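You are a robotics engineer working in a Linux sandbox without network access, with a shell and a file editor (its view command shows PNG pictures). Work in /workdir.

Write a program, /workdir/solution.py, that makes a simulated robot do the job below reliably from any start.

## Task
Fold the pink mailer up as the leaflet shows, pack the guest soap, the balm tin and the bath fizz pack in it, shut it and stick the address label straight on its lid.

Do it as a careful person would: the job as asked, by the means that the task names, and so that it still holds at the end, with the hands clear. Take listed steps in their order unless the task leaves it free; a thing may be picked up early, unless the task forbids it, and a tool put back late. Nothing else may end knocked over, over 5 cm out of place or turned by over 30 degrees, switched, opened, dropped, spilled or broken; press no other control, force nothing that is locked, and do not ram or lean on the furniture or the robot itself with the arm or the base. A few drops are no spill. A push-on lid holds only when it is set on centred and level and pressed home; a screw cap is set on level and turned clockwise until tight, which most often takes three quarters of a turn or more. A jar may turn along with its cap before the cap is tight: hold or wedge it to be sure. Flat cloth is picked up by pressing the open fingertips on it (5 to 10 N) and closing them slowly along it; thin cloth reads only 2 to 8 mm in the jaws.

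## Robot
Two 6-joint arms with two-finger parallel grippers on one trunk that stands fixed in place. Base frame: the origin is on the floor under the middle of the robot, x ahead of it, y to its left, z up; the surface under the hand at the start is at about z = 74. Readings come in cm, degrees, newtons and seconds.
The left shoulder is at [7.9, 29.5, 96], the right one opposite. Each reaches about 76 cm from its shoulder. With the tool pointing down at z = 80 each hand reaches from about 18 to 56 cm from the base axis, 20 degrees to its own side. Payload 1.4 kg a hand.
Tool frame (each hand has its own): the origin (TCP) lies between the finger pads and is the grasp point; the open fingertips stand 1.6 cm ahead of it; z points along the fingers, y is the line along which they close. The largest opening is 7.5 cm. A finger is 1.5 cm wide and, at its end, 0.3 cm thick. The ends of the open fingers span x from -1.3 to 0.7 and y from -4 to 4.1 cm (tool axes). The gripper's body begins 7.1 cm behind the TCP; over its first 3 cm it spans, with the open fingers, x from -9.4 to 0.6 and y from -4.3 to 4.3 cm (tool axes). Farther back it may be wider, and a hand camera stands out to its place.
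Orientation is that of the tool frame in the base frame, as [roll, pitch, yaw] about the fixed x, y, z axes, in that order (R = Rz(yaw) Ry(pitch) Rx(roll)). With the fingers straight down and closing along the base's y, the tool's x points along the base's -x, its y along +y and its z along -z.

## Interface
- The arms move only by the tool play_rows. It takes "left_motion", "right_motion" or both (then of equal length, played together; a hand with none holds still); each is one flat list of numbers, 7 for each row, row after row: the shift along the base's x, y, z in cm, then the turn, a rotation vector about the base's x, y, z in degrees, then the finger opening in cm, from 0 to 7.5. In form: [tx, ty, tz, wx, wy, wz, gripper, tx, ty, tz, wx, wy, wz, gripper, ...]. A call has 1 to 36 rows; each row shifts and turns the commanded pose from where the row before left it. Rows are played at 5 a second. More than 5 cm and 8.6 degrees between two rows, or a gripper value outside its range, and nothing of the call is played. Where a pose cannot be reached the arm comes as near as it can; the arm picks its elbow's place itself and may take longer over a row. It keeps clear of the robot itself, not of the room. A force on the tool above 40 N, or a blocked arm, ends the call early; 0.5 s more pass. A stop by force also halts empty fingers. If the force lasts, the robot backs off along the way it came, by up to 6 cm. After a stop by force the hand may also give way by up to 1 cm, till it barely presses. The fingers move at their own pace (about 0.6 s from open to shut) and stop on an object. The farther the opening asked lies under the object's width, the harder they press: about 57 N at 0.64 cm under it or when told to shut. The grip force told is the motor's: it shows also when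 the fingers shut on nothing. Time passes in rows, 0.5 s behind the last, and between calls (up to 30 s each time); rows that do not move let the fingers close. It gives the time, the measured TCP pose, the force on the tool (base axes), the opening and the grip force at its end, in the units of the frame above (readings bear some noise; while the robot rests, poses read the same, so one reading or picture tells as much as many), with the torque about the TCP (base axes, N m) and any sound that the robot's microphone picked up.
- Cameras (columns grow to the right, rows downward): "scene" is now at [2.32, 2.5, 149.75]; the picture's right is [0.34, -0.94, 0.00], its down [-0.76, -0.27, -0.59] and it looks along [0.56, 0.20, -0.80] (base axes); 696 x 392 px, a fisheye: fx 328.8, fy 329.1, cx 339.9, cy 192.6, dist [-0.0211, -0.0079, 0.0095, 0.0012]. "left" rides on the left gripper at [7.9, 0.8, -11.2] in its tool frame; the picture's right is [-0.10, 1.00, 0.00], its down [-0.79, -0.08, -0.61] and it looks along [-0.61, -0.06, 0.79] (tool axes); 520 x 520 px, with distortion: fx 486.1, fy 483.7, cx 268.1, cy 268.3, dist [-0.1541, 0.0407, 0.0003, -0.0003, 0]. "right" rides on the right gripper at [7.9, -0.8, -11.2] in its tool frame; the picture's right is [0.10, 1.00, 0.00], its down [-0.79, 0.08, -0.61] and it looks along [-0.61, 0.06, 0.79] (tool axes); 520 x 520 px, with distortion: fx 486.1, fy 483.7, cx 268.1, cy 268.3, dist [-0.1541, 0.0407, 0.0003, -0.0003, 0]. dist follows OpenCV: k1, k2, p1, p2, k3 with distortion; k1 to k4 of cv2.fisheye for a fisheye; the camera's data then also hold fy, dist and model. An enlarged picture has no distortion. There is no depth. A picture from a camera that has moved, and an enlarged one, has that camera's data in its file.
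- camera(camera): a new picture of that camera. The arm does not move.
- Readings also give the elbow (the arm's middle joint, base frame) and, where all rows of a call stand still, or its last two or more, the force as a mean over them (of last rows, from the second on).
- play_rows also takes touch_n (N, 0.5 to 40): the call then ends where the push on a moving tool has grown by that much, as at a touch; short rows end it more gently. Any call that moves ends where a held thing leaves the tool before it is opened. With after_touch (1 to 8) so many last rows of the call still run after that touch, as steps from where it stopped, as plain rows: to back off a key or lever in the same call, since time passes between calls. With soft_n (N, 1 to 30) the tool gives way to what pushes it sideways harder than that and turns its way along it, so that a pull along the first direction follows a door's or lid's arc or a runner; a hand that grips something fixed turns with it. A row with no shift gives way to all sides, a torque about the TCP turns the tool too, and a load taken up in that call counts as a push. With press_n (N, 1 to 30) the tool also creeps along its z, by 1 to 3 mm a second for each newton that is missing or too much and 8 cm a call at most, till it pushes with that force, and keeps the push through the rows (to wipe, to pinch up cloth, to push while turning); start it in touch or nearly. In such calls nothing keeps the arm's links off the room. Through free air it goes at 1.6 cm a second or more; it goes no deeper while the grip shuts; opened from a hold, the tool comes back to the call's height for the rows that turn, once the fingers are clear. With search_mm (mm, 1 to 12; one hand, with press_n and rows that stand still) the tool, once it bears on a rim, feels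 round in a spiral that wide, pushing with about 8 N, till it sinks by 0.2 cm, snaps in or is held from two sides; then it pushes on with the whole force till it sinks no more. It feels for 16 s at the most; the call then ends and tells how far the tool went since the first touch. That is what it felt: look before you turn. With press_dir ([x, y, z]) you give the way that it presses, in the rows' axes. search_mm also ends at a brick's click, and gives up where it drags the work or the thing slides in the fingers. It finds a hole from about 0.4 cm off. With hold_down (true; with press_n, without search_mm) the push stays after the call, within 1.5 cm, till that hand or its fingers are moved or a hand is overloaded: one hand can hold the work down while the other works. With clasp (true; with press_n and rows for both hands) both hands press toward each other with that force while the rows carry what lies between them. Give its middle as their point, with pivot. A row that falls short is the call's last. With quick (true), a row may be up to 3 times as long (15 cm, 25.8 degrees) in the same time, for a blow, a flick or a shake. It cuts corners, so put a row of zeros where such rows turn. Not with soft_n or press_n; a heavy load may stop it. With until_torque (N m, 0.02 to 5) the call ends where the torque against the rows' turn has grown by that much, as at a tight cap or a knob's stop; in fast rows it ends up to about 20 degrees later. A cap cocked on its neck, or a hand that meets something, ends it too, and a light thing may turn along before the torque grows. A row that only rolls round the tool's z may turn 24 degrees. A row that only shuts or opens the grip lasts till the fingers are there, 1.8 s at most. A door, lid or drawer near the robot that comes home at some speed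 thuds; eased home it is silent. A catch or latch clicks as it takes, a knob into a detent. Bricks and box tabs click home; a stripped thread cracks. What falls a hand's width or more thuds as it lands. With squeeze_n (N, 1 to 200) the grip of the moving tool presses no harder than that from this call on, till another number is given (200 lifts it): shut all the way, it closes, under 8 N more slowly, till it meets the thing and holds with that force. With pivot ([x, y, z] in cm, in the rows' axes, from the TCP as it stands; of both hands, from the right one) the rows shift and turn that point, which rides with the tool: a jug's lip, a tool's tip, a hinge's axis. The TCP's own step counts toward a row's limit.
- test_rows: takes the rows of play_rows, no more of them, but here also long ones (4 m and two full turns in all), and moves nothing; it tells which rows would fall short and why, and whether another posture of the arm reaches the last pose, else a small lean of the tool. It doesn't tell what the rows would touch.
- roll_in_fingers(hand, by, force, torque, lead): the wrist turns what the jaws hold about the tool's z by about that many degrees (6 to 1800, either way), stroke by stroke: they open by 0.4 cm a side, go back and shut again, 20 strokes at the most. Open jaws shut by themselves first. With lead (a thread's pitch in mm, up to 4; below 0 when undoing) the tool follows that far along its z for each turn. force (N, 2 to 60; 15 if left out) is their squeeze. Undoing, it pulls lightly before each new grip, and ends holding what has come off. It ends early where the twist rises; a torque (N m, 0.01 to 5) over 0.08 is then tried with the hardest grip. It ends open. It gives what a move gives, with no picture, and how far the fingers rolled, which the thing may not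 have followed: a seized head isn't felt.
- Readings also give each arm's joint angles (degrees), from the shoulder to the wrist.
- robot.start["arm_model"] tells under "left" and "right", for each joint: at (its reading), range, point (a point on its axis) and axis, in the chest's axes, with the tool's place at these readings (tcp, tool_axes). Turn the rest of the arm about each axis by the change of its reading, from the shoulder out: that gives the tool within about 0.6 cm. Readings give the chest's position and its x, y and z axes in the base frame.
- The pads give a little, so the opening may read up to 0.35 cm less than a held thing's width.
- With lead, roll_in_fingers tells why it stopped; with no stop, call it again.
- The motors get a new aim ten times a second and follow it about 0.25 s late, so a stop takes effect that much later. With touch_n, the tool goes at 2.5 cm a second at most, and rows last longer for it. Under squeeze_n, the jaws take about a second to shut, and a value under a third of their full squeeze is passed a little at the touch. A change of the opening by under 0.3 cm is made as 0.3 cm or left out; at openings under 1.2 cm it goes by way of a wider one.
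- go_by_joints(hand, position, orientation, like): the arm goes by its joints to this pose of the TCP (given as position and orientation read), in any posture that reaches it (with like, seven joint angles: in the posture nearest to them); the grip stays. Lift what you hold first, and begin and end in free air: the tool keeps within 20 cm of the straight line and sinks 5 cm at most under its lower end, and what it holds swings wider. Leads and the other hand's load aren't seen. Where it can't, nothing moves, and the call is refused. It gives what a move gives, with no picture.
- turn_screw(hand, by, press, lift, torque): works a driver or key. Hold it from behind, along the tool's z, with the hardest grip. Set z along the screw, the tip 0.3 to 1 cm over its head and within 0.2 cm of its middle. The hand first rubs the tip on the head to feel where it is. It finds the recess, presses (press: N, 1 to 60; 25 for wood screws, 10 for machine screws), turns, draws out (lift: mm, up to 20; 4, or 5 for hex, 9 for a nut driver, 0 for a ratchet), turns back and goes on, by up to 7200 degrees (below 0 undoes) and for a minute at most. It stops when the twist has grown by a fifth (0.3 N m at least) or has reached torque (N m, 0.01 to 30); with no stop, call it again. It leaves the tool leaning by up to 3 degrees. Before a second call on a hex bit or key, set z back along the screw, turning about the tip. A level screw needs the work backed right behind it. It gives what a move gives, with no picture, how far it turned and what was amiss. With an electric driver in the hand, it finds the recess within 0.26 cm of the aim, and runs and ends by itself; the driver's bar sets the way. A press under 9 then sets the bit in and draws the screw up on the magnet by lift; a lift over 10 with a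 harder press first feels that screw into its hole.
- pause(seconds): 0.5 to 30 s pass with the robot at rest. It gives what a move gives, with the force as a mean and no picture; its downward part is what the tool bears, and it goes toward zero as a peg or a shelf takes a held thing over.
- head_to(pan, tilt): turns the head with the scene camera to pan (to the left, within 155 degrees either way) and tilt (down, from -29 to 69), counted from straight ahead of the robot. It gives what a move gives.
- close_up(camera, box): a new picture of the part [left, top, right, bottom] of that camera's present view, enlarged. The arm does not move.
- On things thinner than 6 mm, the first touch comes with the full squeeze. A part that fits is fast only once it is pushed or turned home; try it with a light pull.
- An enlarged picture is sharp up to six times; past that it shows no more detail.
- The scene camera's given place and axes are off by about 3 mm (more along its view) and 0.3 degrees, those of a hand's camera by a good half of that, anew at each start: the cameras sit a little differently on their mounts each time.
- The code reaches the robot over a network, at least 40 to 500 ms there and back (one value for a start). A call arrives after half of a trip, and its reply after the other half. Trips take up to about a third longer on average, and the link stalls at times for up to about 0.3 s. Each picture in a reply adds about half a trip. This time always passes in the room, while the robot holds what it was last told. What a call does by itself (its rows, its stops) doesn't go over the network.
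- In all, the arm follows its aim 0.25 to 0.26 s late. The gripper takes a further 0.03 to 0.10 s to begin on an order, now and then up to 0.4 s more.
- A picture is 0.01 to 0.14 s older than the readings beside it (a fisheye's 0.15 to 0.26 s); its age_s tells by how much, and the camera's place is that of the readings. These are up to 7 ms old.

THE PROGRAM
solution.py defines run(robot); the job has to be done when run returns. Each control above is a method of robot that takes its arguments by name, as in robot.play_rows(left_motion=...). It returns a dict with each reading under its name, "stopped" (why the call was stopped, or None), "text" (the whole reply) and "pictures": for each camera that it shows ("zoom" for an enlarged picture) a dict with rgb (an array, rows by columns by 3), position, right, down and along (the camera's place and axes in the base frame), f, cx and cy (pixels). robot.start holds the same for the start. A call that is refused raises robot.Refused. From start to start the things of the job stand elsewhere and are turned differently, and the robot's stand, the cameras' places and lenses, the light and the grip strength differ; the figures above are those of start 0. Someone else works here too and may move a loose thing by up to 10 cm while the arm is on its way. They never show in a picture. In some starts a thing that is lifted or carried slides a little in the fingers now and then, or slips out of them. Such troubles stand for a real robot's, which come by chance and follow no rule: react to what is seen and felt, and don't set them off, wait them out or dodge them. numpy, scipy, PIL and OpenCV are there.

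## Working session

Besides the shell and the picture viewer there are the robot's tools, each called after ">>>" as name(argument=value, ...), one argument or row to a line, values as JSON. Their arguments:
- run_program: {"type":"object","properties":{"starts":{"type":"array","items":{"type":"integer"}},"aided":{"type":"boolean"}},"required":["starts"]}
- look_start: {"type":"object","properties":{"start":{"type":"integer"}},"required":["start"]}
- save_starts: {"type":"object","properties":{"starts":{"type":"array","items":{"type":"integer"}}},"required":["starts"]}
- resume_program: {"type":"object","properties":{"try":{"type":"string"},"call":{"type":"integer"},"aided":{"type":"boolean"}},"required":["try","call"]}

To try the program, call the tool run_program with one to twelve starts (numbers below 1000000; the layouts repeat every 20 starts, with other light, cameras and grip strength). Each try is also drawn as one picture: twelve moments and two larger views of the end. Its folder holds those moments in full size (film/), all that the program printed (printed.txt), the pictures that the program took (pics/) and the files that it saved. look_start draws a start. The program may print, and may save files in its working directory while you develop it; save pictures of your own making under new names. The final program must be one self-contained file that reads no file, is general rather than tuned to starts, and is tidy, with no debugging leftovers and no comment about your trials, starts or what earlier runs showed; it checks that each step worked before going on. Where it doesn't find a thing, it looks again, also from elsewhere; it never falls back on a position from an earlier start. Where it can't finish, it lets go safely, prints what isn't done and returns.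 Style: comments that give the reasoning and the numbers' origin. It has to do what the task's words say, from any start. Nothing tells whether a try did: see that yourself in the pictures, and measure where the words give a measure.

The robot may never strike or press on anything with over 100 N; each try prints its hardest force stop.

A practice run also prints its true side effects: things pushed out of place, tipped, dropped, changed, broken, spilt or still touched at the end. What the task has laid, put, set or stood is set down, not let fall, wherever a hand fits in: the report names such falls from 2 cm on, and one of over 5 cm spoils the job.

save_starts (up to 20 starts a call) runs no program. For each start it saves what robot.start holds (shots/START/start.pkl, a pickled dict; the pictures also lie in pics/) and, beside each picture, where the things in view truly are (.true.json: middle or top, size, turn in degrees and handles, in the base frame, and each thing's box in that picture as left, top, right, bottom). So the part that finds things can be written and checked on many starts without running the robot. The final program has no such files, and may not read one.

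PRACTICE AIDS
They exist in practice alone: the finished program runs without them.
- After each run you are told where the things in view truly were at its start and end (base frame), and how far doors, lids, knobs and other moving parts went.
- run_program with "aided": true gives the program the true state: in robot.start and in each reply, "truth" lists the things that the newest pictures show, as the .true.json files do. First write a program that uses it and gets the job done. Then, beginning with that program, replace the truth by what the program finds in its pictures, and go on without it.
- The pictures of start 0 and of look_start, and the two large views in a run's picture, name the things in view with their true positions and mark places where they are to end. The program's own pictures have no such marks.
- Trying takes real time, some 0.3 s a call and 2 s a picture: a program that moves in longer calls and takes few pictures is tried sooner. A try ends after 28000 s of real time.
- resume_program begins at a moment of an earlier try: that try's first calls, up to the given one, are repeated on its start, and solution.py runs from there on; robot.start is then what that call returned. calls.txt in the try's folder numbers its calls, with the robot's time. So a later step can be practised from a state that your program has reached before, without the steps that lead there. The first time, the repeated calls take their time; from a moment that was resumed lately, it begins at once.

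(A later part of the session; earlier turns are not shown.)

```bash
cd /workdir && cat dev/d_move.py dev/z_dev.py dev/exp.py
```

```text
TIP = np.array([0, 0, 1.6])
OPEN = 7.5
STIFFNESS = np.radians([80, 80, 80, 10, 10, 10])


class Push:
    def __init__(self, force=(0, 0, 0), point=TIP):
        self.force, self.point = np.r_[force, np.subtract(point, TIP)], point


class Pace:
    def __init__(self, speed, swing=False):
        self.speed, self.swing = speed, swing


TRAVEL, CARRY, BRISK, STEADY, SLOW = Pace(22, swing=True), Pace(15, swing=True), Pace(12), Pace(6), Pace(3)


class Failed(Exception):
    pass


def tool(p, R, point=TIP):
    """The TCP pose that puts a point of the tool at p."""
    return pose(R, np.asarray(p, float) - R @ point)


def rows_needed(hand, a, b, speed):
    """At 5 rows a second, for fingertips that go at that speed (cm/s); no joint turns by more than 7 degrees a row."""
    way = np.linalg.norm(apply(fk(hand, b), TIP) - apply(fk(hand, a), TIP))
    return int(np.ceil(max(way / speed * 5, abs(b - a).max() / min(7, speed * 1.2)) - 1e-6))


def straight(hand, start, end, count):
    """Joint angles that take the fingertips along a straight line."""
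    a, b = (fk(hand, q) @ pose(p=TIP) for q in (start, end))
    line = np.linspace(start, end, count + 1)[1:]
    for k in range(count - 1):
        q, margin = ik(hand, blend(a, b, (k + 1) / count) @ pose(p=-TIP))
        if margin > 0 and abs(q - line[k]).max() < 45:
            line[k] = q
    return line


def slack(q, way):
    """How far the joints stand off their readings: shoulder and wrist sag with their level reach, and the unloaded joints have play."""
    upper, fore, hand = np.cos(np.radians([90 - q[1], q[1] + q[2] - 90 - FORE_BEND, q[1] + q[2] + q[3] - 90]))
    return np.array([0, 0.33 * upper + 0.2 * fore, 0, 1.4 * hand, 0, 0]) - way * (0.13, 0.1, 0, 0, 0.15, 0.13)


class Arm:
    spring, carried = np.zeros(6), ()

    def __init__(self, hand, reply):
        self.hand = hand
        self.sent = read_pose(hand, reply)
        self.q = ik(hand, self.sent)[0]
        self.grip = OPEN
        self.offset, self.stand, self.mount = np.zeros(6), np.eye(4), np.eye(4)
        self.way = np.zeros(6)
        self.friction = np.array([0.35, 1.5, 1.0, 1.0, 0.9, 0.65])
        self.bias = np.array([0, -0.3, 0.1, -0.2, 0, 0])
        self.push = Push().force
        self.note(reply)

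    def note(self, reply):
        self.read = read_pose(self.hand, reply)
        self.q_read = ik(self.hand, self.read)[0]
        self.width, self.joints = reply[self.hand + "_width"], list(reply[self.hand + "_joint angles"])

    def motors(self, q):
        """The readings at which the real arm puts its tool where the ideal one does at q."""
        q = ik(self.hand, inv(self.stand) @ fk(self.hand, q))[0]
        return q - self.offset - slack(q, self.way)

    @property
    def goal(self):
        return fk(self.hand, self.q)

    @property
    def now(self):
        return self.stand @ fk(self.hand, self.q_read + self.offset + slack(self.q_read, self.way))

    @property
    def parts(self):
        return arm_parts(self.hand, ik(self.hand, self.now)[0], self.width)

    @property
    def aimed_parts(self):
        """The arm as it is commanded: the robot checks that against itself, though a push keeps the real arm short of it."""
        return arm_parts(self.hand, self.q - self.offset + self.yielding(self.q, self.push), self.grip)

    def load(self):
        """The force that the fingertip exerts, from how far the joints lag behind their aim."""
        lag = ik(self.hand, self.sent)[0] - self.q_read - self.bias - self.friction * self.way
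        J = jacobian(self.hand, self.q_read, TIP + self.push[3:])[:3].T
        return np.linalg.lstsq(J / (STIFFNESS * self.friction)[:, None], lag / self.friction, rcond=None)[0]

    def yielding(self, q, push):
        """By how many degrees the joints give way under a push."""
        return jacobian(self.hand, q, TIP + push[3:])[:3].T @ push[:3] / STIFFNESS

    def command(self, q, push):
        spring = self.yielding(q, push)
        turn = spring - self.spring if np.allclose(q, self.q) else q - self.q
        self.way = 0.5 * self.way if push[2] < -6 and np.allclose(turn, 0) else np.clip(self.way + turn / 0.15, -1, 1)
        self.q, self.push, self.spring = q, push, spring
        aimed = np.clip(self.motors(q) + self.bias + self.friction * self.way + spring, LOW + 0.3, HIGH - 0.3)
        return fk(self.hand, aimed)


class Rig:
    def __init__(self, robot):
        self.robot = robot
        self.arm = {hand: Arm(hand, robot.start) for hand in HANDS}
        self.table = 74.0
        self.scene_mount = np.eye(4)
        self.clicks, self.rolled = 0, ()
        self.box = self.board = self.head = self.holder = None
        self.angles, self.things, self.places, self.wood = dict.fromkeys(PANELS, 0.0), {}, {}, {}

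    def call(self, name, **arguments):
        reply = getattr(self.robot, name)(**arguments)
        self.clicks += sum(line.count("click") for line in reply["text"].splitlines() if line.startswith("heard"))
        if "left_position" in reply:
            for arm in self.arm.values():
                arm.note(reply)
        return reply

    def sampled(self, hand, path, speed, swing):
        """Joint angles, opening and push, one for each row, along a path. Its items are poses, openings, pushes
        and paces; those in one tuple are reached together."""
        arm = self.arm[hand]
        q, grip, push, out = arm.q, arm.grip, arm.push, []
        for item in path:
            end, width, force, n = q, grip, push, 0
            for goal in item if isinstance(item, tuple) else [item]:
                if isinstance(goal, Pace):
                    speed, swing = goal.speed, goal.swing
                elif isinstance(goal, Push):
                    force = goal.force
                    n = max(n, 1, np.linalg.norm((force - push)[:3]) / 6)
                elif np.isscalar(goal):
                    width, n = goal, max(n, 1)
                else:
                    end, margin = ik(hand, goal)
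                    if margin < 0:
                        raise Failed(f"the {hand} hand cannot reach {goal[:3, 3].round(1)} {end.round()}")
            if swing and end is not q:
                corners = self.route(hand, q, end, max(grip, width))
                line = np.concatenate([np.linspace(a, b, rows_needed(hand, a, b, speed) + 1)[1:] for a, b in zip(corners, corners[1:])])
            else:
                line = straight(hand, q, end, max(int(np.ceil(n)), rows_needed(hand, q, end, speed)))
            for k, step in enumerate(line):
                t = (k + 1) / len(line)
                out.append((step, grip + t * (width - grip), push + t * (force - push)))
            q, grip, push = end, width, force
        return out

    def obstacles(self, hand):
        other = self.arm[OTHER[hand]]
        card = list(panel_bodies(self.box, self.angles).values()) if self.box is not None else []
        return [TRUNK, block((0, 99), (-99, 99), (60, self.table)), *card, *self.things.values(), *arm_parts(other.hand, other.q, other.grip)]

    def route(self, hand, start, end, width):
        """Corners of a way through free air, in joint angles: the direct one, or ever wider detours till one is clear."""
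        fences, rng = Fences(self.obstacles(hand)), np.random.default_rng(0)

        def room(q):
            return fences.gaps(arm_parts(hand, q, width) + [apply(fk(hand, q), body) for body in self.arm[hand].carried])

        needed, best = np.minimum(2, np.minimum(room(start), room(end))) - 0.3, (-np.inf, None)
        for spread in np.r_[0, np.linspace(2, 14, 150)]:
            corners = [start, end]
            for t in sorted(rng.random(2)) if spread else ():
                via, margin = ik(hand, pose(p=spread * (rng.normal(size=3) * 0.6 + 0.5 * Z)) @ fk(hand, start + t * (end - start)))
                corners[-1:] = [via, end] if margin > 2 else [end]
            worst = np.inf
            for q in rng.permutation(np.concatenate([np.linspace(a, b, rows_needed(hand, a, b, 9) + 2) for a, b in zip(corners, corners[1:])])):
                worst = min(worst, (room(q) - needed).min())
                if worst < best[0]:
                    break
            else:
                best = worst, corners
                if worst >= 0:
                    break
        if best[0] < 0: print('   route', hand, round(spread, 1), round(best[0], 1))  #dev
        return best[1]

    def move(self, paths, speed=6.0, swing=False, rest=1, **options):
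        """Play paths ({hand: poses and openings}) together; speed is that of the fingertips in cm/s."""
        steps = {hand: self.sampled(hand, path, speed, swing) for hand, path in paths.items()}
        rows = []
        for k in range(max(map(len, steps.values())) + rest):
            rows.append({})
            for hand, step in steps.items():
                arm = self.arm[hand]
                q, arm.grip, push = step[min(k, len(step) - 1)]
                rows[-1][hand] = arm.command(q, push), arm.grip * (arm.grip >= 1.2)
            self.dev_check({hand: (0, T) for hand, (T, _) in rows[-1].items()})  #dev
        self.play(rows, **options)

    def short_steps(self, rows):
        """The rows, with others put between them where a step is over the limit of 5 cm or 8.6 degrees."""
        before, out = {hand: arm.sent for hand, arm in self.arm.items()}, []
        for row in rows:
            parts = 1 + int(max((np.linalg.norm(between(before[hand], T).reshape(2, 3), axis=1) / (4.9, 8.5)).max() for hand, (T, _) in row.items()))
            out += [{hand: (blend(before[hand], T, (n + 1) / parts), width) for hand, (T, width) in row.items()} for n in range(parts)]
            before = {hand: T for hand, (T, _) in row.items()}
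        return out

    def play(self, rows, **options):
        """Send rows ({hand: (commanded pose, opening)}). A call that ends early leaves the commanded poses unknown, so they are set anew."""
        while rows:
            rows = self.short_steps(rows)
            count = -(-len(rows) // -(-len(rows) // 36))
            motions = {hand + "_motion": [] for hand in rows[0]}
            for row in rows[:count]:
                for hand, (T, width) in row.items():
                    motions[hand + "_motion"] += [*between(self.arm[hand].sent, T).tolist(), float(width)]
                    self.arm[hand].sent = T
            reply = self.call("play_rows", **motions, **options)
            short = re.search(r"\(row (\d+): ([^;]*); short by ([\d.]+) cm", reply["text"])
            gave = re.search(r"stopped in row (\d+).*the held thing left", reply["text"])
            if short and not reply["stopped"] and "meet" not in short[2] and float(short[3]) < 0.3:
                count = int(short[1])
                for hand, (T, _) in rows[count - 1].items():
                    self.command_anew(hand, T)
            elif reply["stopped"] or "out of reach" in reply["text"]:
                wanted = {hand: (arm.sent, arm.grip) for hand, arm in self.arm.items()}
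                for hand, arm in self.arm.items():
                    self.command_anew(hand, arm.read)
                if not gave or any(len(arm.carried) for arm in self.arm.values()):
                    for arm in self.arm.values():
                        arm.q, arm.way, arm.push = ik(arm.hand, arm.now)[0], np.zeros(6), Push().force
                    raise Failed("a move ended early: " + str(reply["stopped"] or short and short[2]))
                # A flap that gives way between the jaws is taken for a dropped thing: carry on from that row.
                count = min(count, int(gave[1]))
                self.play([wanted | rows[count - 1]])
            rows = rows[count:]

    def command_anew(self, hand, T):
        arm = self.arm[hand]
        arm.sent = T
        try:
            self.call("go_by_joints", hand=hand, position=T[:3, 3].tolist(), like=arm.joints,
                      orientation=Rot.from_matrix(T[:3, :3]).as_euler("xyz", degrees=True).tolist())
        except self.robot.Refused:
            arm.sent = arm.read

    def go(self, hand, *path, **how):
        self.move({hand: path}, **how)

    def zoom(self, middle, radius):
        """An enlarged scene picture of a ball of that radius."""
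        spokes = np.array([self.scene.T[:3, k] * s for k in (0, 1) for s in (1, -1)])
        px = self.scene.project(np.asarray(middle) + radius * spokes)
        size = np.array(self.scene.rgb.shape[1::-1])
        box = np.r_[np.clip(px.min(0), 0, size - 20), np.clip(px.max(0), 20, size)]
        view = View(self.call("close_up", camera="scene", box=[int(b) for b in box])["pictures"]["zoom"])
        view.T = view.T @ self.scene_mount
        return view

    def overview(self, pan=0, tilt=58):
        if self.head != (pan, tilt):
            self.head = pan, tilt
            self.call("head_to", pan=pan, tilt=tilt)
            self.call("pause", seconds=0.5)
        self.scene = View(self.call("camera", camera="scene")["pictures"]["scene"])
        self.scene.T = self.scene.T @ self.scene_mount
        return self.scene

    def hand_view(self, hand):
        arm = self.arm[hand]
        view = View(self.call("camera", camera=hand)["pictures"][hand])
        view.on_tool = inv(arm.read) @ view.T
        view.T = arm.now @ view.on_tool @ arm.mount
        return view

    def park(self, *hands):
        places = {hand: pose(aim(SIDE[hand] * 40, 0), (25, SIDE[hand] * 46, 98)) for hand in hands}
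        paths = {hand: [T] for hand, T in places.items() if not np.allclose(T, self.arm[hand].goal)}
        if paths:
            self.move(paths, speed=20, swing=True)

    def calibrate(self):
        self.park(*HANDS)
        for pan, tilt in ((0, 58), (15, 50), (-15, 50), (0, 66)):
            blank = search_blank(self.overview(pan, tilt), self.table)
            if blank is not None:
                break
        else:
            raise Failed("the mailer was not found")
        view = self.zoom(apply(blank, (6, 0, 0)), 24)
        above = Sighting(view, inv(view.T) @ blank, (25, 12, 6, 4, 3))
        self.wood, sights = {"scene": above.wood}, []
        for hand, arm in self.arm.items():
            s, lags = SIDE[hand], []
            middle = apply(blank, (3, 0, 0))
            bearing = np.degrees(np.arctan2(middle[1] - 30 * s, middle[0] - 6))
            for turn, tilt, roll, distance in ((0, 20, 85, 32), (-50, 35, 100, 26), (-30, 12, 20, 31), (0, 5, -10, 26), (40, 30, -110, 31), (-40, 30, -50, 27)):
                R = aim(bearing + s * turn, tilt, s * roll)
                T = tool(middle, R, np.array([7.9, 0, -11.2]) + distance * np.array([-0.61, 0, 0.79]))
                T[2, 3] = max(T[2, 3], self.table + 11)
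                T[0, 3] = max(T[0, 3], 33)
                while ik(hand, T)[1] < 6 and ik(hand, T)[0][2] < 70:
                    T[:3, 3] -= rot(Z, bearing) @ X
                if ik(hand, T)[1] < 3:
                    continue
                self.go(hand, T, speed=20, swing=True, rest=3)
                view = self.hand_view(hand)
                sight = Sighting(view, inv(view.T) @ blank, (60, 40, 25, 15, 8, 5, 4))
                lags.append((arm.way, ik(hand, arm.sent)[0] - arm.q_read))
                print(hand, sight.good, len(sight.points), arm.q.round())  #dev
                if sight.good:
                    sights.append((arm, arm.q_read, arm.way, view.on_tool, sight))
                    blank = self.adjust(blank, above, sights)
                    self.wood[hand] = sight.wood
            way, lag = np.array(lags).transpose(1, 2, 0)
            for j in range(6):
                A = np.r_[np.c_[np.ones(way.shape[1]), way[j]], np.eye(2)]
                arm.bias[j], arm.friction[j] = np.linalg.lstsq(A, np.r_[lag[j], arm.bias[j], arm.friction[j]], rcond=None)[0]
            self.park(hand)
        self.box = blank
        self.overview()
        self.calibrated = self.look() < 1.5 and all(sum(sight[0] is arm for sight in sights) >= 3 for arm in self.arm.values())

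    def adjust(self, blank, above, sights):
        def weights(sight):
            return np.linalg.cholesky(np.linalg.inv(np.linalg.inv(sight.information) + np.diag(np.repeat((0.04, 0.08), 3) ** 2))).T

        def offset(A, B):
            D = inv(A) @ B
            return np.r_[D[:3, 3], rotvec(D[:3, :3])]

        def adopt(x):
            for arm, y in zip(self.arm.values(), x[10:].reshape(2, -1)):
                shoulder = pose(p=(6, 30 * SIDE[arm.hand], 96))
                arm.offset, arm.mount, arm.stand = y[:6], nudge(y[6:12]), shoulder @ nudge(np.r_[y[12:], 0]) @ inv(shoulder)
            self.table, self.scene_mount = 74 + x[2], nudge(x[4:10])
            return level(blank[0, 3] + x[0], blank[1, 3] + x[1], self.table, yaw_of(blank) + x[3])

        def misfit(x):
            place = adopt(x)
            cameras = [above.view.T @ self.scene_mount]
            cameras += [arm.stand @ fk(arm.hand, q + arm.offset + slack(q, way)) @ on_tool @ arm.mount for arm, q, way, on_tool, _ in sights]
            errors = np.concatenate([W @ offset(sight.blank, inv(camera) @ place) for camera, (sight, W) in zip(cameras, weighted)])
            return np.r_[x / spread, errors / (1 + (errors / 3) ** 2) ** 0.25]

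        per_arm = [0.6, 0.35, 0.2, 1.7, 1.6, 2.2] + [0.17, 0.17, 0.25] + [0.13] * 3 + [0.43] * 3 + [0.7] * 2
        spread = np.array([3, 3, 0.1, 5] + [0.25, 0.25, 0.4] + [0.25] * 3 + 2 * per_arm)
        weighted = [(sight, weights(sight)) for sight in [above] + [sight[-1] for sight in sights]]
        fit = least_squares(misfit, 0 * spread, x_scale=spread, ftol=1e-4)
        self.dev_fit = fit.x, fit.fun[44:].std()  #dev
        return adopt(fit.x)


import pickle, os, time, json, copy
np.set_printoptions(precision=2, suppress=True, linewidth=220)
_print = print; DEBUG = os.environ.get('DBG')
def print(*a):
    with open('log.txt', 'a') as f: _print(*a, file=f)
SHORT = {'front wall': 'F', 'back wall': 'B', 'lid': 'Lid', 'left outer wall': 'Lo', 'left wall top': 'Lt', 'left inner wall': 'Li', 'right outer wall': 'Ro', 'right wall top': 'Rt', 'right inner wall': 'Ri',
         'left front ear': 'LFe', 'left back ear': 'LBe', 'right front ear': 'RFe', 'right back ear': 'RBe', 'left lid wing': 'Lw', 'right lid wing': 'Rw'}
KNOWN = ('stops so far', 'time', 'left_', 'right_', 'chest', 'head', 'right joints', 'left joints', 'taken')
STUFF=[np.array([(x,y,z) for x,y in((27,-30),(38,-25),(62,-25),(62,-55),(27,-55)) for z in(74,81.5)]), block((28,66),(23,52),(74,77.2))]
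gaps=lambda a,b: Fences(b).gaps(a)
def pname(n): return n[12:].replace(' wall', '').replace('lid wing', 'wing').replace(' flap', '')
class Dev(Job):
    ncall = 0; truth = {}; verbose = False; t = 0
    def call(self, name, **kw):
        r = Job.call(self, name, **kw)
        self.last = {k: v for k, v in r.items() if 'gripper' in k} or getattr(self, 'last', {}); self.ncall += 1; self.t = r.get('time', self.t)
        if r.get('truth'): self.truth = self.truth | {t['name']: t | {'at': self.ncall} for t in r['truth']}
        extra = [l for l in r['text'].split('\n') if not l.startswith(KNOWN) and 'of its own' not in l]
        if extra: print('   !!', self.ncall, extra)
        if name in ('close_up', 'camera'):
            with open('truths.jsonl', 'a') as f: f.write(json.dumps([self.ncall, sorted(os.listdir('pics'))[-1], r.get('truth')]) + '\n')
        if name == 'play_rows':
            with open('arms.pkl', 'ab') as f: pickle.dump((self.ncall, {h: dict(a.__dict__) for h, a in self.arm.items()}, getattr(self, 'box', None), {k: v for k, v in self.__dict__.items() if k in ('angles', 'holder', 'rolled', 'places', 'things', 'clicks', 'taken', 'in_hand')}), f)
            moved = [h for h in HANDS if h + '_motion' in kw]
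            if self.verbose == 'own': self.call('camera', camera=moved[0])
            if self.verbose == 'other': self.call('camera', camera=OTHER[moved[0]])
            if self.verbose == 'zoom': self.zoom(apply(self.arm[moved[0]].now, TIP), 12)
            if self.verbose: self.show(moved)
        return r
    worst = {}
    def dev_check(self, hands):
        P = {h: arm_parts(h, a.q, a.grip) for h, a in self.arm.items()}
        def note(k, g):
            if g.min() < self.worst.get(k, (99,))[0]: self.worst[k] = (round(float(g.min()), 1), [int(i) for i in np.unravel_index(g.argmin(), g.shape)], self.ncall + 1)
        note('hands', gaps(P['left'], P['right']))
        C = {h: arm_parts(h, ik(h, hands[h][1] if h in hands else a.sent)[0], a.grip) for h, a in self.arm.items()}
        note('cmd hands', gaps(C['left'], C['right']))
        for h in hands:
            q = self.arm[h].q
            note('cmd trunk', gaps(C[h], [TRUNK])[:, 0])
            note('trunk', gaps(P[h], [TRUNK])[:, 0]); note('table', np.array([p[:, 2].min() - 74 + 9 * (k < 4) for k, p in enumerate(P[h])]))
            if self.box is not None: note('card', gaps(P[h], list(panel_bodies(self.box, self.angles).values())) + 9 * (np.arange(len(P[h])) < 2)[:, None])
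            note('stuff', gaps(P[h], list(self.things.values()) or [TRUNK]))
            note('joint', np.minimum(q - LOW, HIGH - q))
    def show(self, hands=(), tag=''):
        s = f'{self.ncall} {tag}'
        for h in hands:
            a = self.arm[h]; Bi = inv(self.box)
            P = TIP + a.push[3:]; p = apply(Bi @ a.now, P)
            s += f' {h[0]}{p.round(1)} e{(p - apply(Bi @ a.goal, P)).round(1)} r{(self.box[:3, :3].T @ between(a.goal, a.now)[3:]).round().astype(int)} f{(self.box[:3, :3].T @ a.load()).round(1)} w{a.width:.1f}/{self.last[h + "_gripper_force"]:.0f}'
        m = self.truth.get('pink mailer'); b = ''
        if m: b += f" box{apply(inv(self.box), m['centre']).round(1)} {m['yaw'] + 90 - yaw_of(self.box):.0f}/{m['tilt']}"
        b += ' ' + ' '.join(f"{SHORT.get(n[12:], n[12:])}{'=' if t.get('at') == self.ncall else '~'}{t['now']:.0f}" for n, t in sorted(self.truth.items()) if abs(t.get('now', 0)) > 2.5)
        t = self.truth.get('address label')
        if t and t['at'] == self.ncall and t['centre'][2] != 81.5: b += f" label{t['centre']} {t['yaw'] + 90}/{t['tilt']} {t['foot_top_z']}"
        for n in GIFTS:
            t = self.truth.get(n); p = t and apply(inv(self.true_box()), t['centre'])
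            if t and t['at'] == self.ncall and (abs(p[1]) < 9 or p[2] > 3) and not self.angles['left wing'] > 9: b += f" {n.split()[1]}{p.round(1)}/{t['tilt']}"
        if tag or b != getattr(self, 'shown', ''): s += b
        self.shown = b
        print(' '.join(s.split()))
    def true_box(self):
        m = self.truth['pink mailer']; return level(*m['centre'][:2], self.table, m['yaw'] + 90)
    def look(self, *loose):
        far = Job.look(self, *loose)
        if 'pink mailer' in self.truth:
            e = between(self.true_box(), self.box)[[0, 1, 5]]; self.e0 = getattr(self, 'e0', e)
            bad = [f"{k}:{t['now']:.0f}>{self.angles[k]:.0f}" for n, t in self.truth.items() if (k := pname(n)) in PANELS and t['at'] == self.ncall and abs(t['now'] - self.angles[k]) > (5 if k in loose else 14)]
            if bad or np.linalg.norm((e - self.e0) / (1, 1, 4)) > .55: print('   SEE', self.ncall, (e - self.e0).round(1), *bad)
            self.show(tag='@ ' + sorted(os.listdir('pics'))[-1][:3])
        else: print(self.ncall, '@', sorted(os.listdir('pics'))[-1][:3], f'box{self.box[:2, 3].round(1)} {yaw_of(self.box):.0f}', *(f"{''.join(w[0] for w in k.title().split())}={self.angles[k]:.0f}" for k in PANELS if self.angles[k]))
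        return far
    def confirm(self, hand, name, expected):
        T = Job.confirm(self, hand, name, expected); print('   confirm', self.ncall, name.split()[1], between(expected, T)[[0, 1, 2, 5]].round(1)); return T
    def snap(self, tag='', radius=19):
        self.zoom(apply(self.box, (2, 0, 4)), radius); self.show(tag='@' + tag + ' ' + sorted(os.listdir('pics'))[-1][:3])
    def save(self, tag):
        pickle.dump({k: v for k, v in self.__dict__.items() if k not in ('robot', 'arm', 'scene')} | {'_arm': {h: a.__dict__ for h, a in self.arm.items()}, '_scene': self.scene.__dict__}, open(f'ck_{tag}.pkl', 'wb'))
        print(f'== {tag} done: call {self.ncall} t {self.t}'); self.worst.clear()
    def load(self, f):
        d = pickle.load(open(f, 'rb'))
        for h, a in d.pop('_arm').items(): self.arm[h].__dict__.update(a); self.arm[h].push = np.r_[self.arm[h].push, 0, 0, 0][:6]
        self.scene = View.__new__(View); self.scene.__dict__.update(d.pop('_scene'))
        self.__dict__.update(d)
        if hasattr(self.arm['left'], 'give'):
            from types import SimpleNamespace as NS
            c = pickle.load(open('/workdir/cal.pkl', 'rb'))[int(re.search(r'start(\d+)', f)[1])]
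            for a in self.arm.values(): del a.give
            D = self.adjust(c['blank'], NS(**c['above'], view=NS(T=c['above']['T'])), [(self.arm[h], q, w, o, NS(**s)) for h, q, w, o, s in c['sights']]) @ inv(c['blank'])
            self.box = D @ self.box; self.places = {k: D @ T for k, T in self.places.items()}; self.__dict__.pop('e0', 0)
            for h, a in self.arm.items(): a.q = ik(h, a.now)[0]

def run(robot):
    j = Dev(robot)
    if RESUME: j.load('/workdir/runs/' + RESUME)
    try:
        for st in STAGES:
            name, *args = st.split(':'); j.stage = st
            globals()[name](j, *args) if name.startswith('x_') else getattr(j, name)(*args)
            j.save(st.replace(':', '_'))
    except Exception:
        import traceback; print(*traceback.format_exc().splitlines()[-4::3])
        j.snap('fail')
    robot.head_to(pan=150, tilt=0)

VS = {}
def V(value, lo, hi):
    import sys; f = sys._getframe(1)
    return VS.setdefault((f.f_code.co_name, f.f_lineno, f.f_lasti), [value, lo, hi])[0]
def x_v(j,how=True): j.verbose=how
def x_q(j): j.verbose=False
def x_peek(j,hand='right',u=3,v=8,z=3,head=80,tilt=30,dist=28):
    R=aim(float(head),float(tilt),0)
    j.go(hand,TRAVEL,tool(apply(j.box,(float(u),float(v),float(z))),R,np.array([7.9,0,-11.2])+float(dist)*np.array([-.61,0,.79])),rest=2)
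    j.call('camera',camera=hand)
def x_cam(j,hand): j.call('camera',camera=hand)
def x_top(j,hand='right',v=8.3):
    R=jaws(180,35); s=SIDE[hand]; p=fingertip(R,X,0)
    T=j.at((0,s*float(v),5.55),R,p); c=j.clicks
    j.go(hand,BRISK,raised(T,1.5),0,0,SLOW,T)
    for f in (5,12,18,23,28,33):
        j.go(hand,SLOW,(T,Push(-f*Z,p)),rest=2)
        if j.clicks>c+1: break
    j.call('camera',camera=hand); j.call('camera',camera=OTHER[hand])
    j.let_go(hand)
def x_park(j): j.park(*HANDS); j.look()
def x_set(j,x,y,yaw=0): j.box=level(float(x),float(y),74,float(yaw))
def x_g(j,k,v): globals()[k]=float(v)
def x_label(j):
    j.park(*HANDS); j.overview(-40,50); j.zoom((50.7,-42.9,81),9); t=j.truth['address label']; print(t); print([(n,t) for n,t in j.truth.items() if 'pink' not in n and n not in GIFTS and n!='address label'])
    c=np.array(t['centre'])
    for p,R in (((43,-36,86),jaws(90,50)),((44,-44,86),jaws(190,55))):
        j.go('right',TRAVEL,tool(p,R),rest=2); j.call('camera',camera='right')
def x_wait(j,n=5,dt=2):
    for _ in range(int(n)): j.call('pause',seconds=float(dt)); j.snap('wait',14)
```

```bash
cd /workdir && cat dev/a_kin.py dev/b_model.py dev/b_shape.py
```

```text
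import copy
import re
from functools import partial

import numpy as np
import cv2
from scipy.spatial.transform import Rotation as Rot
from scipy.optimize import least_squares

HANDS = ("left", "right")
SIDE = {"left": 1, "right": -1}
OTHER = {"left": "right", "right": "left"}
X, Y, Z = np.eye(3)


def unit(v):
    v = np.asarray(v, float)
    return v / np.linalg.norm(v)


def rot(axis, deg):
    return cv2.Rodrigues(unit(axis) * np.radians(deg))[0]


def rotvec(R):
    """Rotation vector of R in degrees."""
    return Rot.from_matrix(R).as_rotvec(degrees=True)


def from_rotvec(w):
    return cv2.Rodrigues(np.radians(np.asarray(w, float)))[0]


def pose(R=None, p=(0, 0, 0)):
    T = np.eye(4)
    if R is not None:
        T[:3, :3] = R
    T[:3, 3] = p
    return T


def inv(T):
    return pose(T[:3, :3].T, -T[:3, :3].T @ T[:3, 3])


def apply(T, pts):
    return np.asarray(pts, float) @ T[:3, :3].T + T[:3, 3]


def about(point, axis, deg):
    R = rot(axis, deg)
    return pose(R, np.asarray(point) - R @ point)


UPPER, FORE, FORE_BEND, WRIST = 26.4, np.hypot(24.5, 6.0), np.degrees(np.arctan2(6.0, 24.5)), 7.4
TOOL_HOME = np.array([[0., 0, 1], [0, 1, 0], [-1, 0, 0]])
TCP_FROM_WRIST = np.array([4.4, 0, 16.63])
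LOW = np.array([-140., -88, 2, -88, -88, -118])
HIGH = np.array([140., 118, 175, 88, 88, 118])


def links(hand, q):
    """Frames at the shoulder, elbow, wrist pitch, wrist centre and TCP."""
    T1 = pose(rot(Z, q[0]), (6, 30 * SIDE[hand], 96)) @ pose(rot(Y, q[1]), (2, 0, 0))
    T2 = T1 @ pose(rot(Y, q[2] - 90), (0, 0, UPPER))
    T3 = T2 @ pose(rot(Y, q[3]), (24.5, 0, 6))
    T4 = T3 @ pose(rot(Z, q[4]) @ rot(X, q[5]) @ TOOL_HOME, (WRIST, 0, 0))
    return T1, T2, T3, T4, T4 @ pose(p=TCP_FROM_WRIST)


def fk(hand, q):
    return links(hand, q)[-1]


def ik(hand, T):
    """Joint angles for a TCP pose and the margin (degrees) to the nearest limit; below 0 it is out of reach."""
    R = T[:3, :3]
    w = T[:3, 3] - R @ TCP_FROM_WRIST - (6, 30 * SIDE[hand], 96)
    q1 = np.degrees(np.arctan2(w[1], w[0]))
    M = rot(Z, -q1) @ R @ TOOL_HOME.T
    pitch = np.arctan2(-M[2, 0], M[0, 0])
    if pitch < -np.pi / 2:
        pitch += 2 * np.pi
    q5 = np.degrees(np.arcsin(np.clip(M[1, 0], -1, 1)))
    q6 = np.degrees(np.arctan2(-M[1, 2], M[1, 1]))
    r, h = np.hypot(w[0], w[1]) - 2 - WRIST * np.cos(pitch), w[2] + WRIST * np.sin(pitch)
    d = np.hypot(r, h)
    bend = np.degrees(np.arccos(np.clip((d * d - UPPER ** 2 - FORE ** 2) / (2 * UPPER * FORE), -1, 1)))
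    q2 = np.degrees(np.arctan2(r, h) - np.arccos(np.clip((d * d + UPPER ** 2 - FORE ** 2) / (2 * UPPER * d), -1, 1)))
    q3 = bend + FORE_BEND
    q = np.array([q1, q2, q3, np.degrees(pitch) - q2 - q3 + 90, q5, q6])
    return q, min((q - LOW).min(), (HIGH - q).min(), 5 * (UPPER + FORE - 0.5 - d))


def read_joints(hand, reply):
    a, s = reply[hand + "_joint angles"], SIDE[hand]
    return np.array([-s * a[0], a[1], a[3], a[4], s * (a[5] - 90), -s * a[6]])


def read_pose(hand, reply):
    return pose(Rot.from_euler("xyz", reply[hand + "_orientation"], degrees=True).as_matrix(), reply[hand + "_position"])


def between(A, B):
    """The shift and the turn, in the base's axes, that lead from A to B."""
    return np.r_[B[:3, 3] - A[:3, 3], rotvec(B[:3, :3] @ A[:3, :3].T)]


def blend(A, B, t):
    return pose(from_rotvec(t * rotvec(B[:3, :3] @ A[:3, :3].T)) @ A[:3, :3], (1 - t) * A[:3, 3] + t * B[:3, 3])


def aim(heading, tilt, roll=0):
    """Tool axes: the fingers point down, leaning by tilt toward heading; at roll 0 the camera is on the near side."""
    return rot(Z, heading) @ rot(Y, -tilt) @ rot(Z, roll) @ np.diag([-1., 1, -1])


def jacobian(hand, q, point):
    """Shift (m) of a point of the tool and the tool's turn, for each radian of each joint."""
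    T1, T2, T3, T4, T = links(hand, q)
    axes = [Z, T1[:3, 1], T2[:3, 1], T3[:3, 1], T3[:3, 2], T4[:3, 2]]
    origins = [np.array([6, 30 * SIDE[hand], 96])] + [F[:3, 3] for F in (T1, T2, T3, T4, T4)]
    return np.array([np.r_[np.cross(a, apply(T, point) - o) / 100, a] for a, o in zip(axes, origins)]).T


CARD = 0.26


def _mirrored(half):
    return half + [(u, -v) for u, v in reversed(half)]


def _panels():
    notch = [(-11.05 + 1.1 * np.cos(a), 1.1 * np.sin(a)) for a in np.radians([90, 65, 40, 15])]
    ear = [(5.95, 8.48), (5.95, 13.45), (6.3, 13.8), (9.2, 13.8), (10.6, 11.4), (10.8, 8.48)]
    P = {
        "base": (None, (0, 0), None, _mirrored([(5.65, 8.83), (-5.65, 8.83)])),
        "front": ("base", (-5.65, 0), Y, _mirrored([(-5.65, 8.6), (-11.05, 8.6)] + notch)),
        "back": ("base", (5.65, 0), -Y, _mirrored([(5.65, 8.6), (11.0, 8.6)])),
        "lid": ("back", (10.96, 0), -Y, _mirrored([(10.96, 7.83), (22.1, 7.83)])),
        "tuck": ("lid", (21.96, 0), -Y, _mirrored([(21.96, 7.35), (24.9, 7.35), (25.9, 7.05), (26.65, 6.3), (26.95, 5.3)])),
    }
    for hand, s in SIDE.items():
        def side(points, su=1):
            return [(su * u, s * v) for u, v in points]
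        P[hand + " outer"] = ("base", (0, s * 8.83), s * X, side([(5.78, 8.83), (5.78, 14.24), (-5.78, 14.24), (-5.78, 8.83)]))
        P[hand + " top"] = (hand + " outer", (0, s * 14.12), s * X, side([(5.38, 14.12), (5.38, 14.82), (-5.38, 14.82), (-5.38, 14.12)]))
        P[hand + " inner"] = (hand + " top", (0, s * 14.82), s * X, side([(5.38, 14.82), (5.15, 20.02), (-5.15, 20.02), (-5.38, 14.82)]))
        P[hand + " front ear"] = ("front", (0, s * 8.48), s * X, side(ear, -1))
        P[hand + " back ear"] = ("back", (0, s * 8.48), s * X, side(ear))
        P[hand + " wing"] = ("lid", (0, s * 7.7), s * X, side(
            [(11.25, 7.7), (11.45, 8.7), (12.3, 9.85), (13.9, 11.1), (16.0, 12.2), (19.95, 12.2), (21.45, 7.7)]))
    return P


PANELS = _panels()


def panel_poses(angles):
    out = {}
    for name, (parent, pivot, axis, _) in PANELS.items():
        out[name] = pose(p=(0, 0, CARD / 2)) if parent is None else out[parent] @ about((*pivot, 0), axis, angles.get(name, 0))
    return out


def halved(image):
    return cv2.resize(image, None, fx=0.5, fy=0.5, interpolation=cv2.INTER_AREA)


class View:
    def __init__(self, pic):
        self.rgb = np.asarray(pic["rgb"], np.float32)
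        axes = np.c_[pic["right"], pic["down"], pic["along"]]
        self.T = pose(Rot.from_matrix(axes).as_matrix(), pic["position"])
        self.f, self.c = np.array([pic["f"], pic.get("fy", pic["f"])]), np.array([pic["cx"], pic["cy"]])
        self.model, self.k = pic.get("model"), pic.get("dist")

    def pixels(self, cam):
        """Pixels of points given in the camera's own frame."""
        xy = cam[..., :2] / np.maximum(cam[..., 2:], 1e-3)
        r2 = (xy ** 2).sum(-1, keepdims=True) + 1e-12
        if self.model == "fisheye":
            t = np.arctan(np.sqrt(r2))
            xy = xy * t * np.polyval([*self.k[3::-1], 1], t * t) / np.sqrt(r2)
        elif self.model:
            r2 = np.minimum(r2, 1.5)
            xy = xy * (1 + self.k[0] * r2 + self.k[1] * r2 ** 2 + self.k[4] * r2 ** 3)
        return xy * self.f + self.c

    def project(self, pts):
        return self.pixels(apply(inv(self.T), pts))

    def on_level(self, px, z):
        """Where the ray through a pixel of an enlarged picture, which has no distortion, meets the height z."""
        ray = self.T[:3, :3] @ np.r_[(px - self.c) / self.f, 1]
        return self.T[:3, 3] + ray * (z - self.T[2, 3]) / ray[2]

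    def from_above(self, x, y, z, image=None):
        return self.sample(self.project(np.stack([x, y, np.full_like(x, z)], -1)), image)

    def halved(self):
        view = copy.copy(self)
        view.rgb, view.f, view.c = halved(self.rgb), self.f / 2, self.c / 2 - 0.25
        return view

    def inside(self, px, margin=2):
        h, w = self.rgb.shape[:2]
        return (px[..., 0] >= margin) & (px[..., 0] < w - 1 - margin) & (px[..., 1] >= margin) & (px[..., 1] < h - 1 - margin)

    def sample(self, px, image=None):
        px = np.asarray(px, np.float32)
        return cv2.remap(self.rgb if image is None else image, px[..., 0], px[..., 1], cv2.INTER_LINEAR)


def block(xs, ys, zs):
    return np.array([(x, y, z) for x in xs for y in ys for z in zs], float)


def drum(a, b, radius, sides=8):
    axis = unit(np.subtract(b, a))
    spoke = radius * unit(np.cross(axis, (0.1, 0.2, 0.3)))
    return np.array([end + rot(axis, deg) @ spoke for end in np.array([a, b]) for deg in range(0, 360, 360 // sides)])


FINGER = [np.r_[block((-0.6, 0.6), (0, 0.3), [1.6]), block((-2.9, 0.6), (0, 0.7), [-0.9])],
          np.r_[block((-2.9, 0.6), (0, 0.7), [-0.9]), block((-6.3, 0.6), (0, 2.3), [-4.5])],
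          np.r_[block((-6.3, 0.6), (0, 2.3), [-4.5]), block((-10.3, 0.6), (0, 2.3), (-5.8, -8.2))]]
PALM = [block((-10.2, 0.6), (-4.4, 4.4), (-7.1, -9.3)), block((-10, -7), (-1.5, 1.5), (-9, -12)), drum((-4.4, 0, -9.3), (-4.4, 0, -19), 3.2),
        block((7.3, 10.2), (-2, 2), (-10.6, -13.8)), drum((8.5, 0, -13), (-1.5, 0, -12), 0.8)]
WRIST_PARTS = [block((4.4, 10.4), (-3, 3), (3, 9.0)), drum((0, -3.6, 0), (0, 3.6, 0), 3.6), block((0, 7.4), (-2.5, 2.5), (0, 6))]
FOREARM = [drum((4, 0, 6), (24.5, 0, 6), 3.2), block((-4, 8), (-4, 4), (-4, 9))]


def arm_parts(hand, q, width):
    """The arm as convex bodies (their corners in the base frame): the two fingertips first."""
    _, elbow, pitch, _, tcp = links(hand, q)
    fingers = [(part + (0, width / 2, 0)) * (1, s, 1) for part in FINGER for s in (1, -1)]
    return [apply(T, part) for T, parts in ((tcp, fingers + PALM), (pitch, WRIST_PARTS), (elbow, FOREARM)) for part in parts]


def _directions(n=700):
    z, turn = np.linspace(-1, 1, n), np.arange(n) * np.pi * (3 - np.sqrt(5))
    return np.r_[np.c_[np.sqrt(1 - z * z) * np.cos(turn), np.sqrt(1 - z * z) * np.sin(turn), z], np.eye(3), -np.eye(3)].T


DIRECTIONS = _directions()


class Fences:
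    """Convex bodies to keep clear of."""

    def __init__(self, bodies):
        self.low = np.array([(body @ DIRECTIONS).min(0) for body in bodies], np.float32)

    def gaps(self, bodies):
        """The gap from each of these bodies to each fence: the widest slab that fits between the two."""
        high = np.array([(body @ DIRECTIONS).max(0) for body in bodies], np.float32)
        return (self.low - high[:, None]).max(-1)


def panel_bodies(box, angles):
    return {name: apply(box @ T, [(u, v, z) for u, v in PANELS[name][3] for z in (-CARD / 2, CARD / 2)]) for name, T in panel_poses(angles).items()}


TRUNK = block((-10, 15.5), (-36, 36), (60, 85))
```

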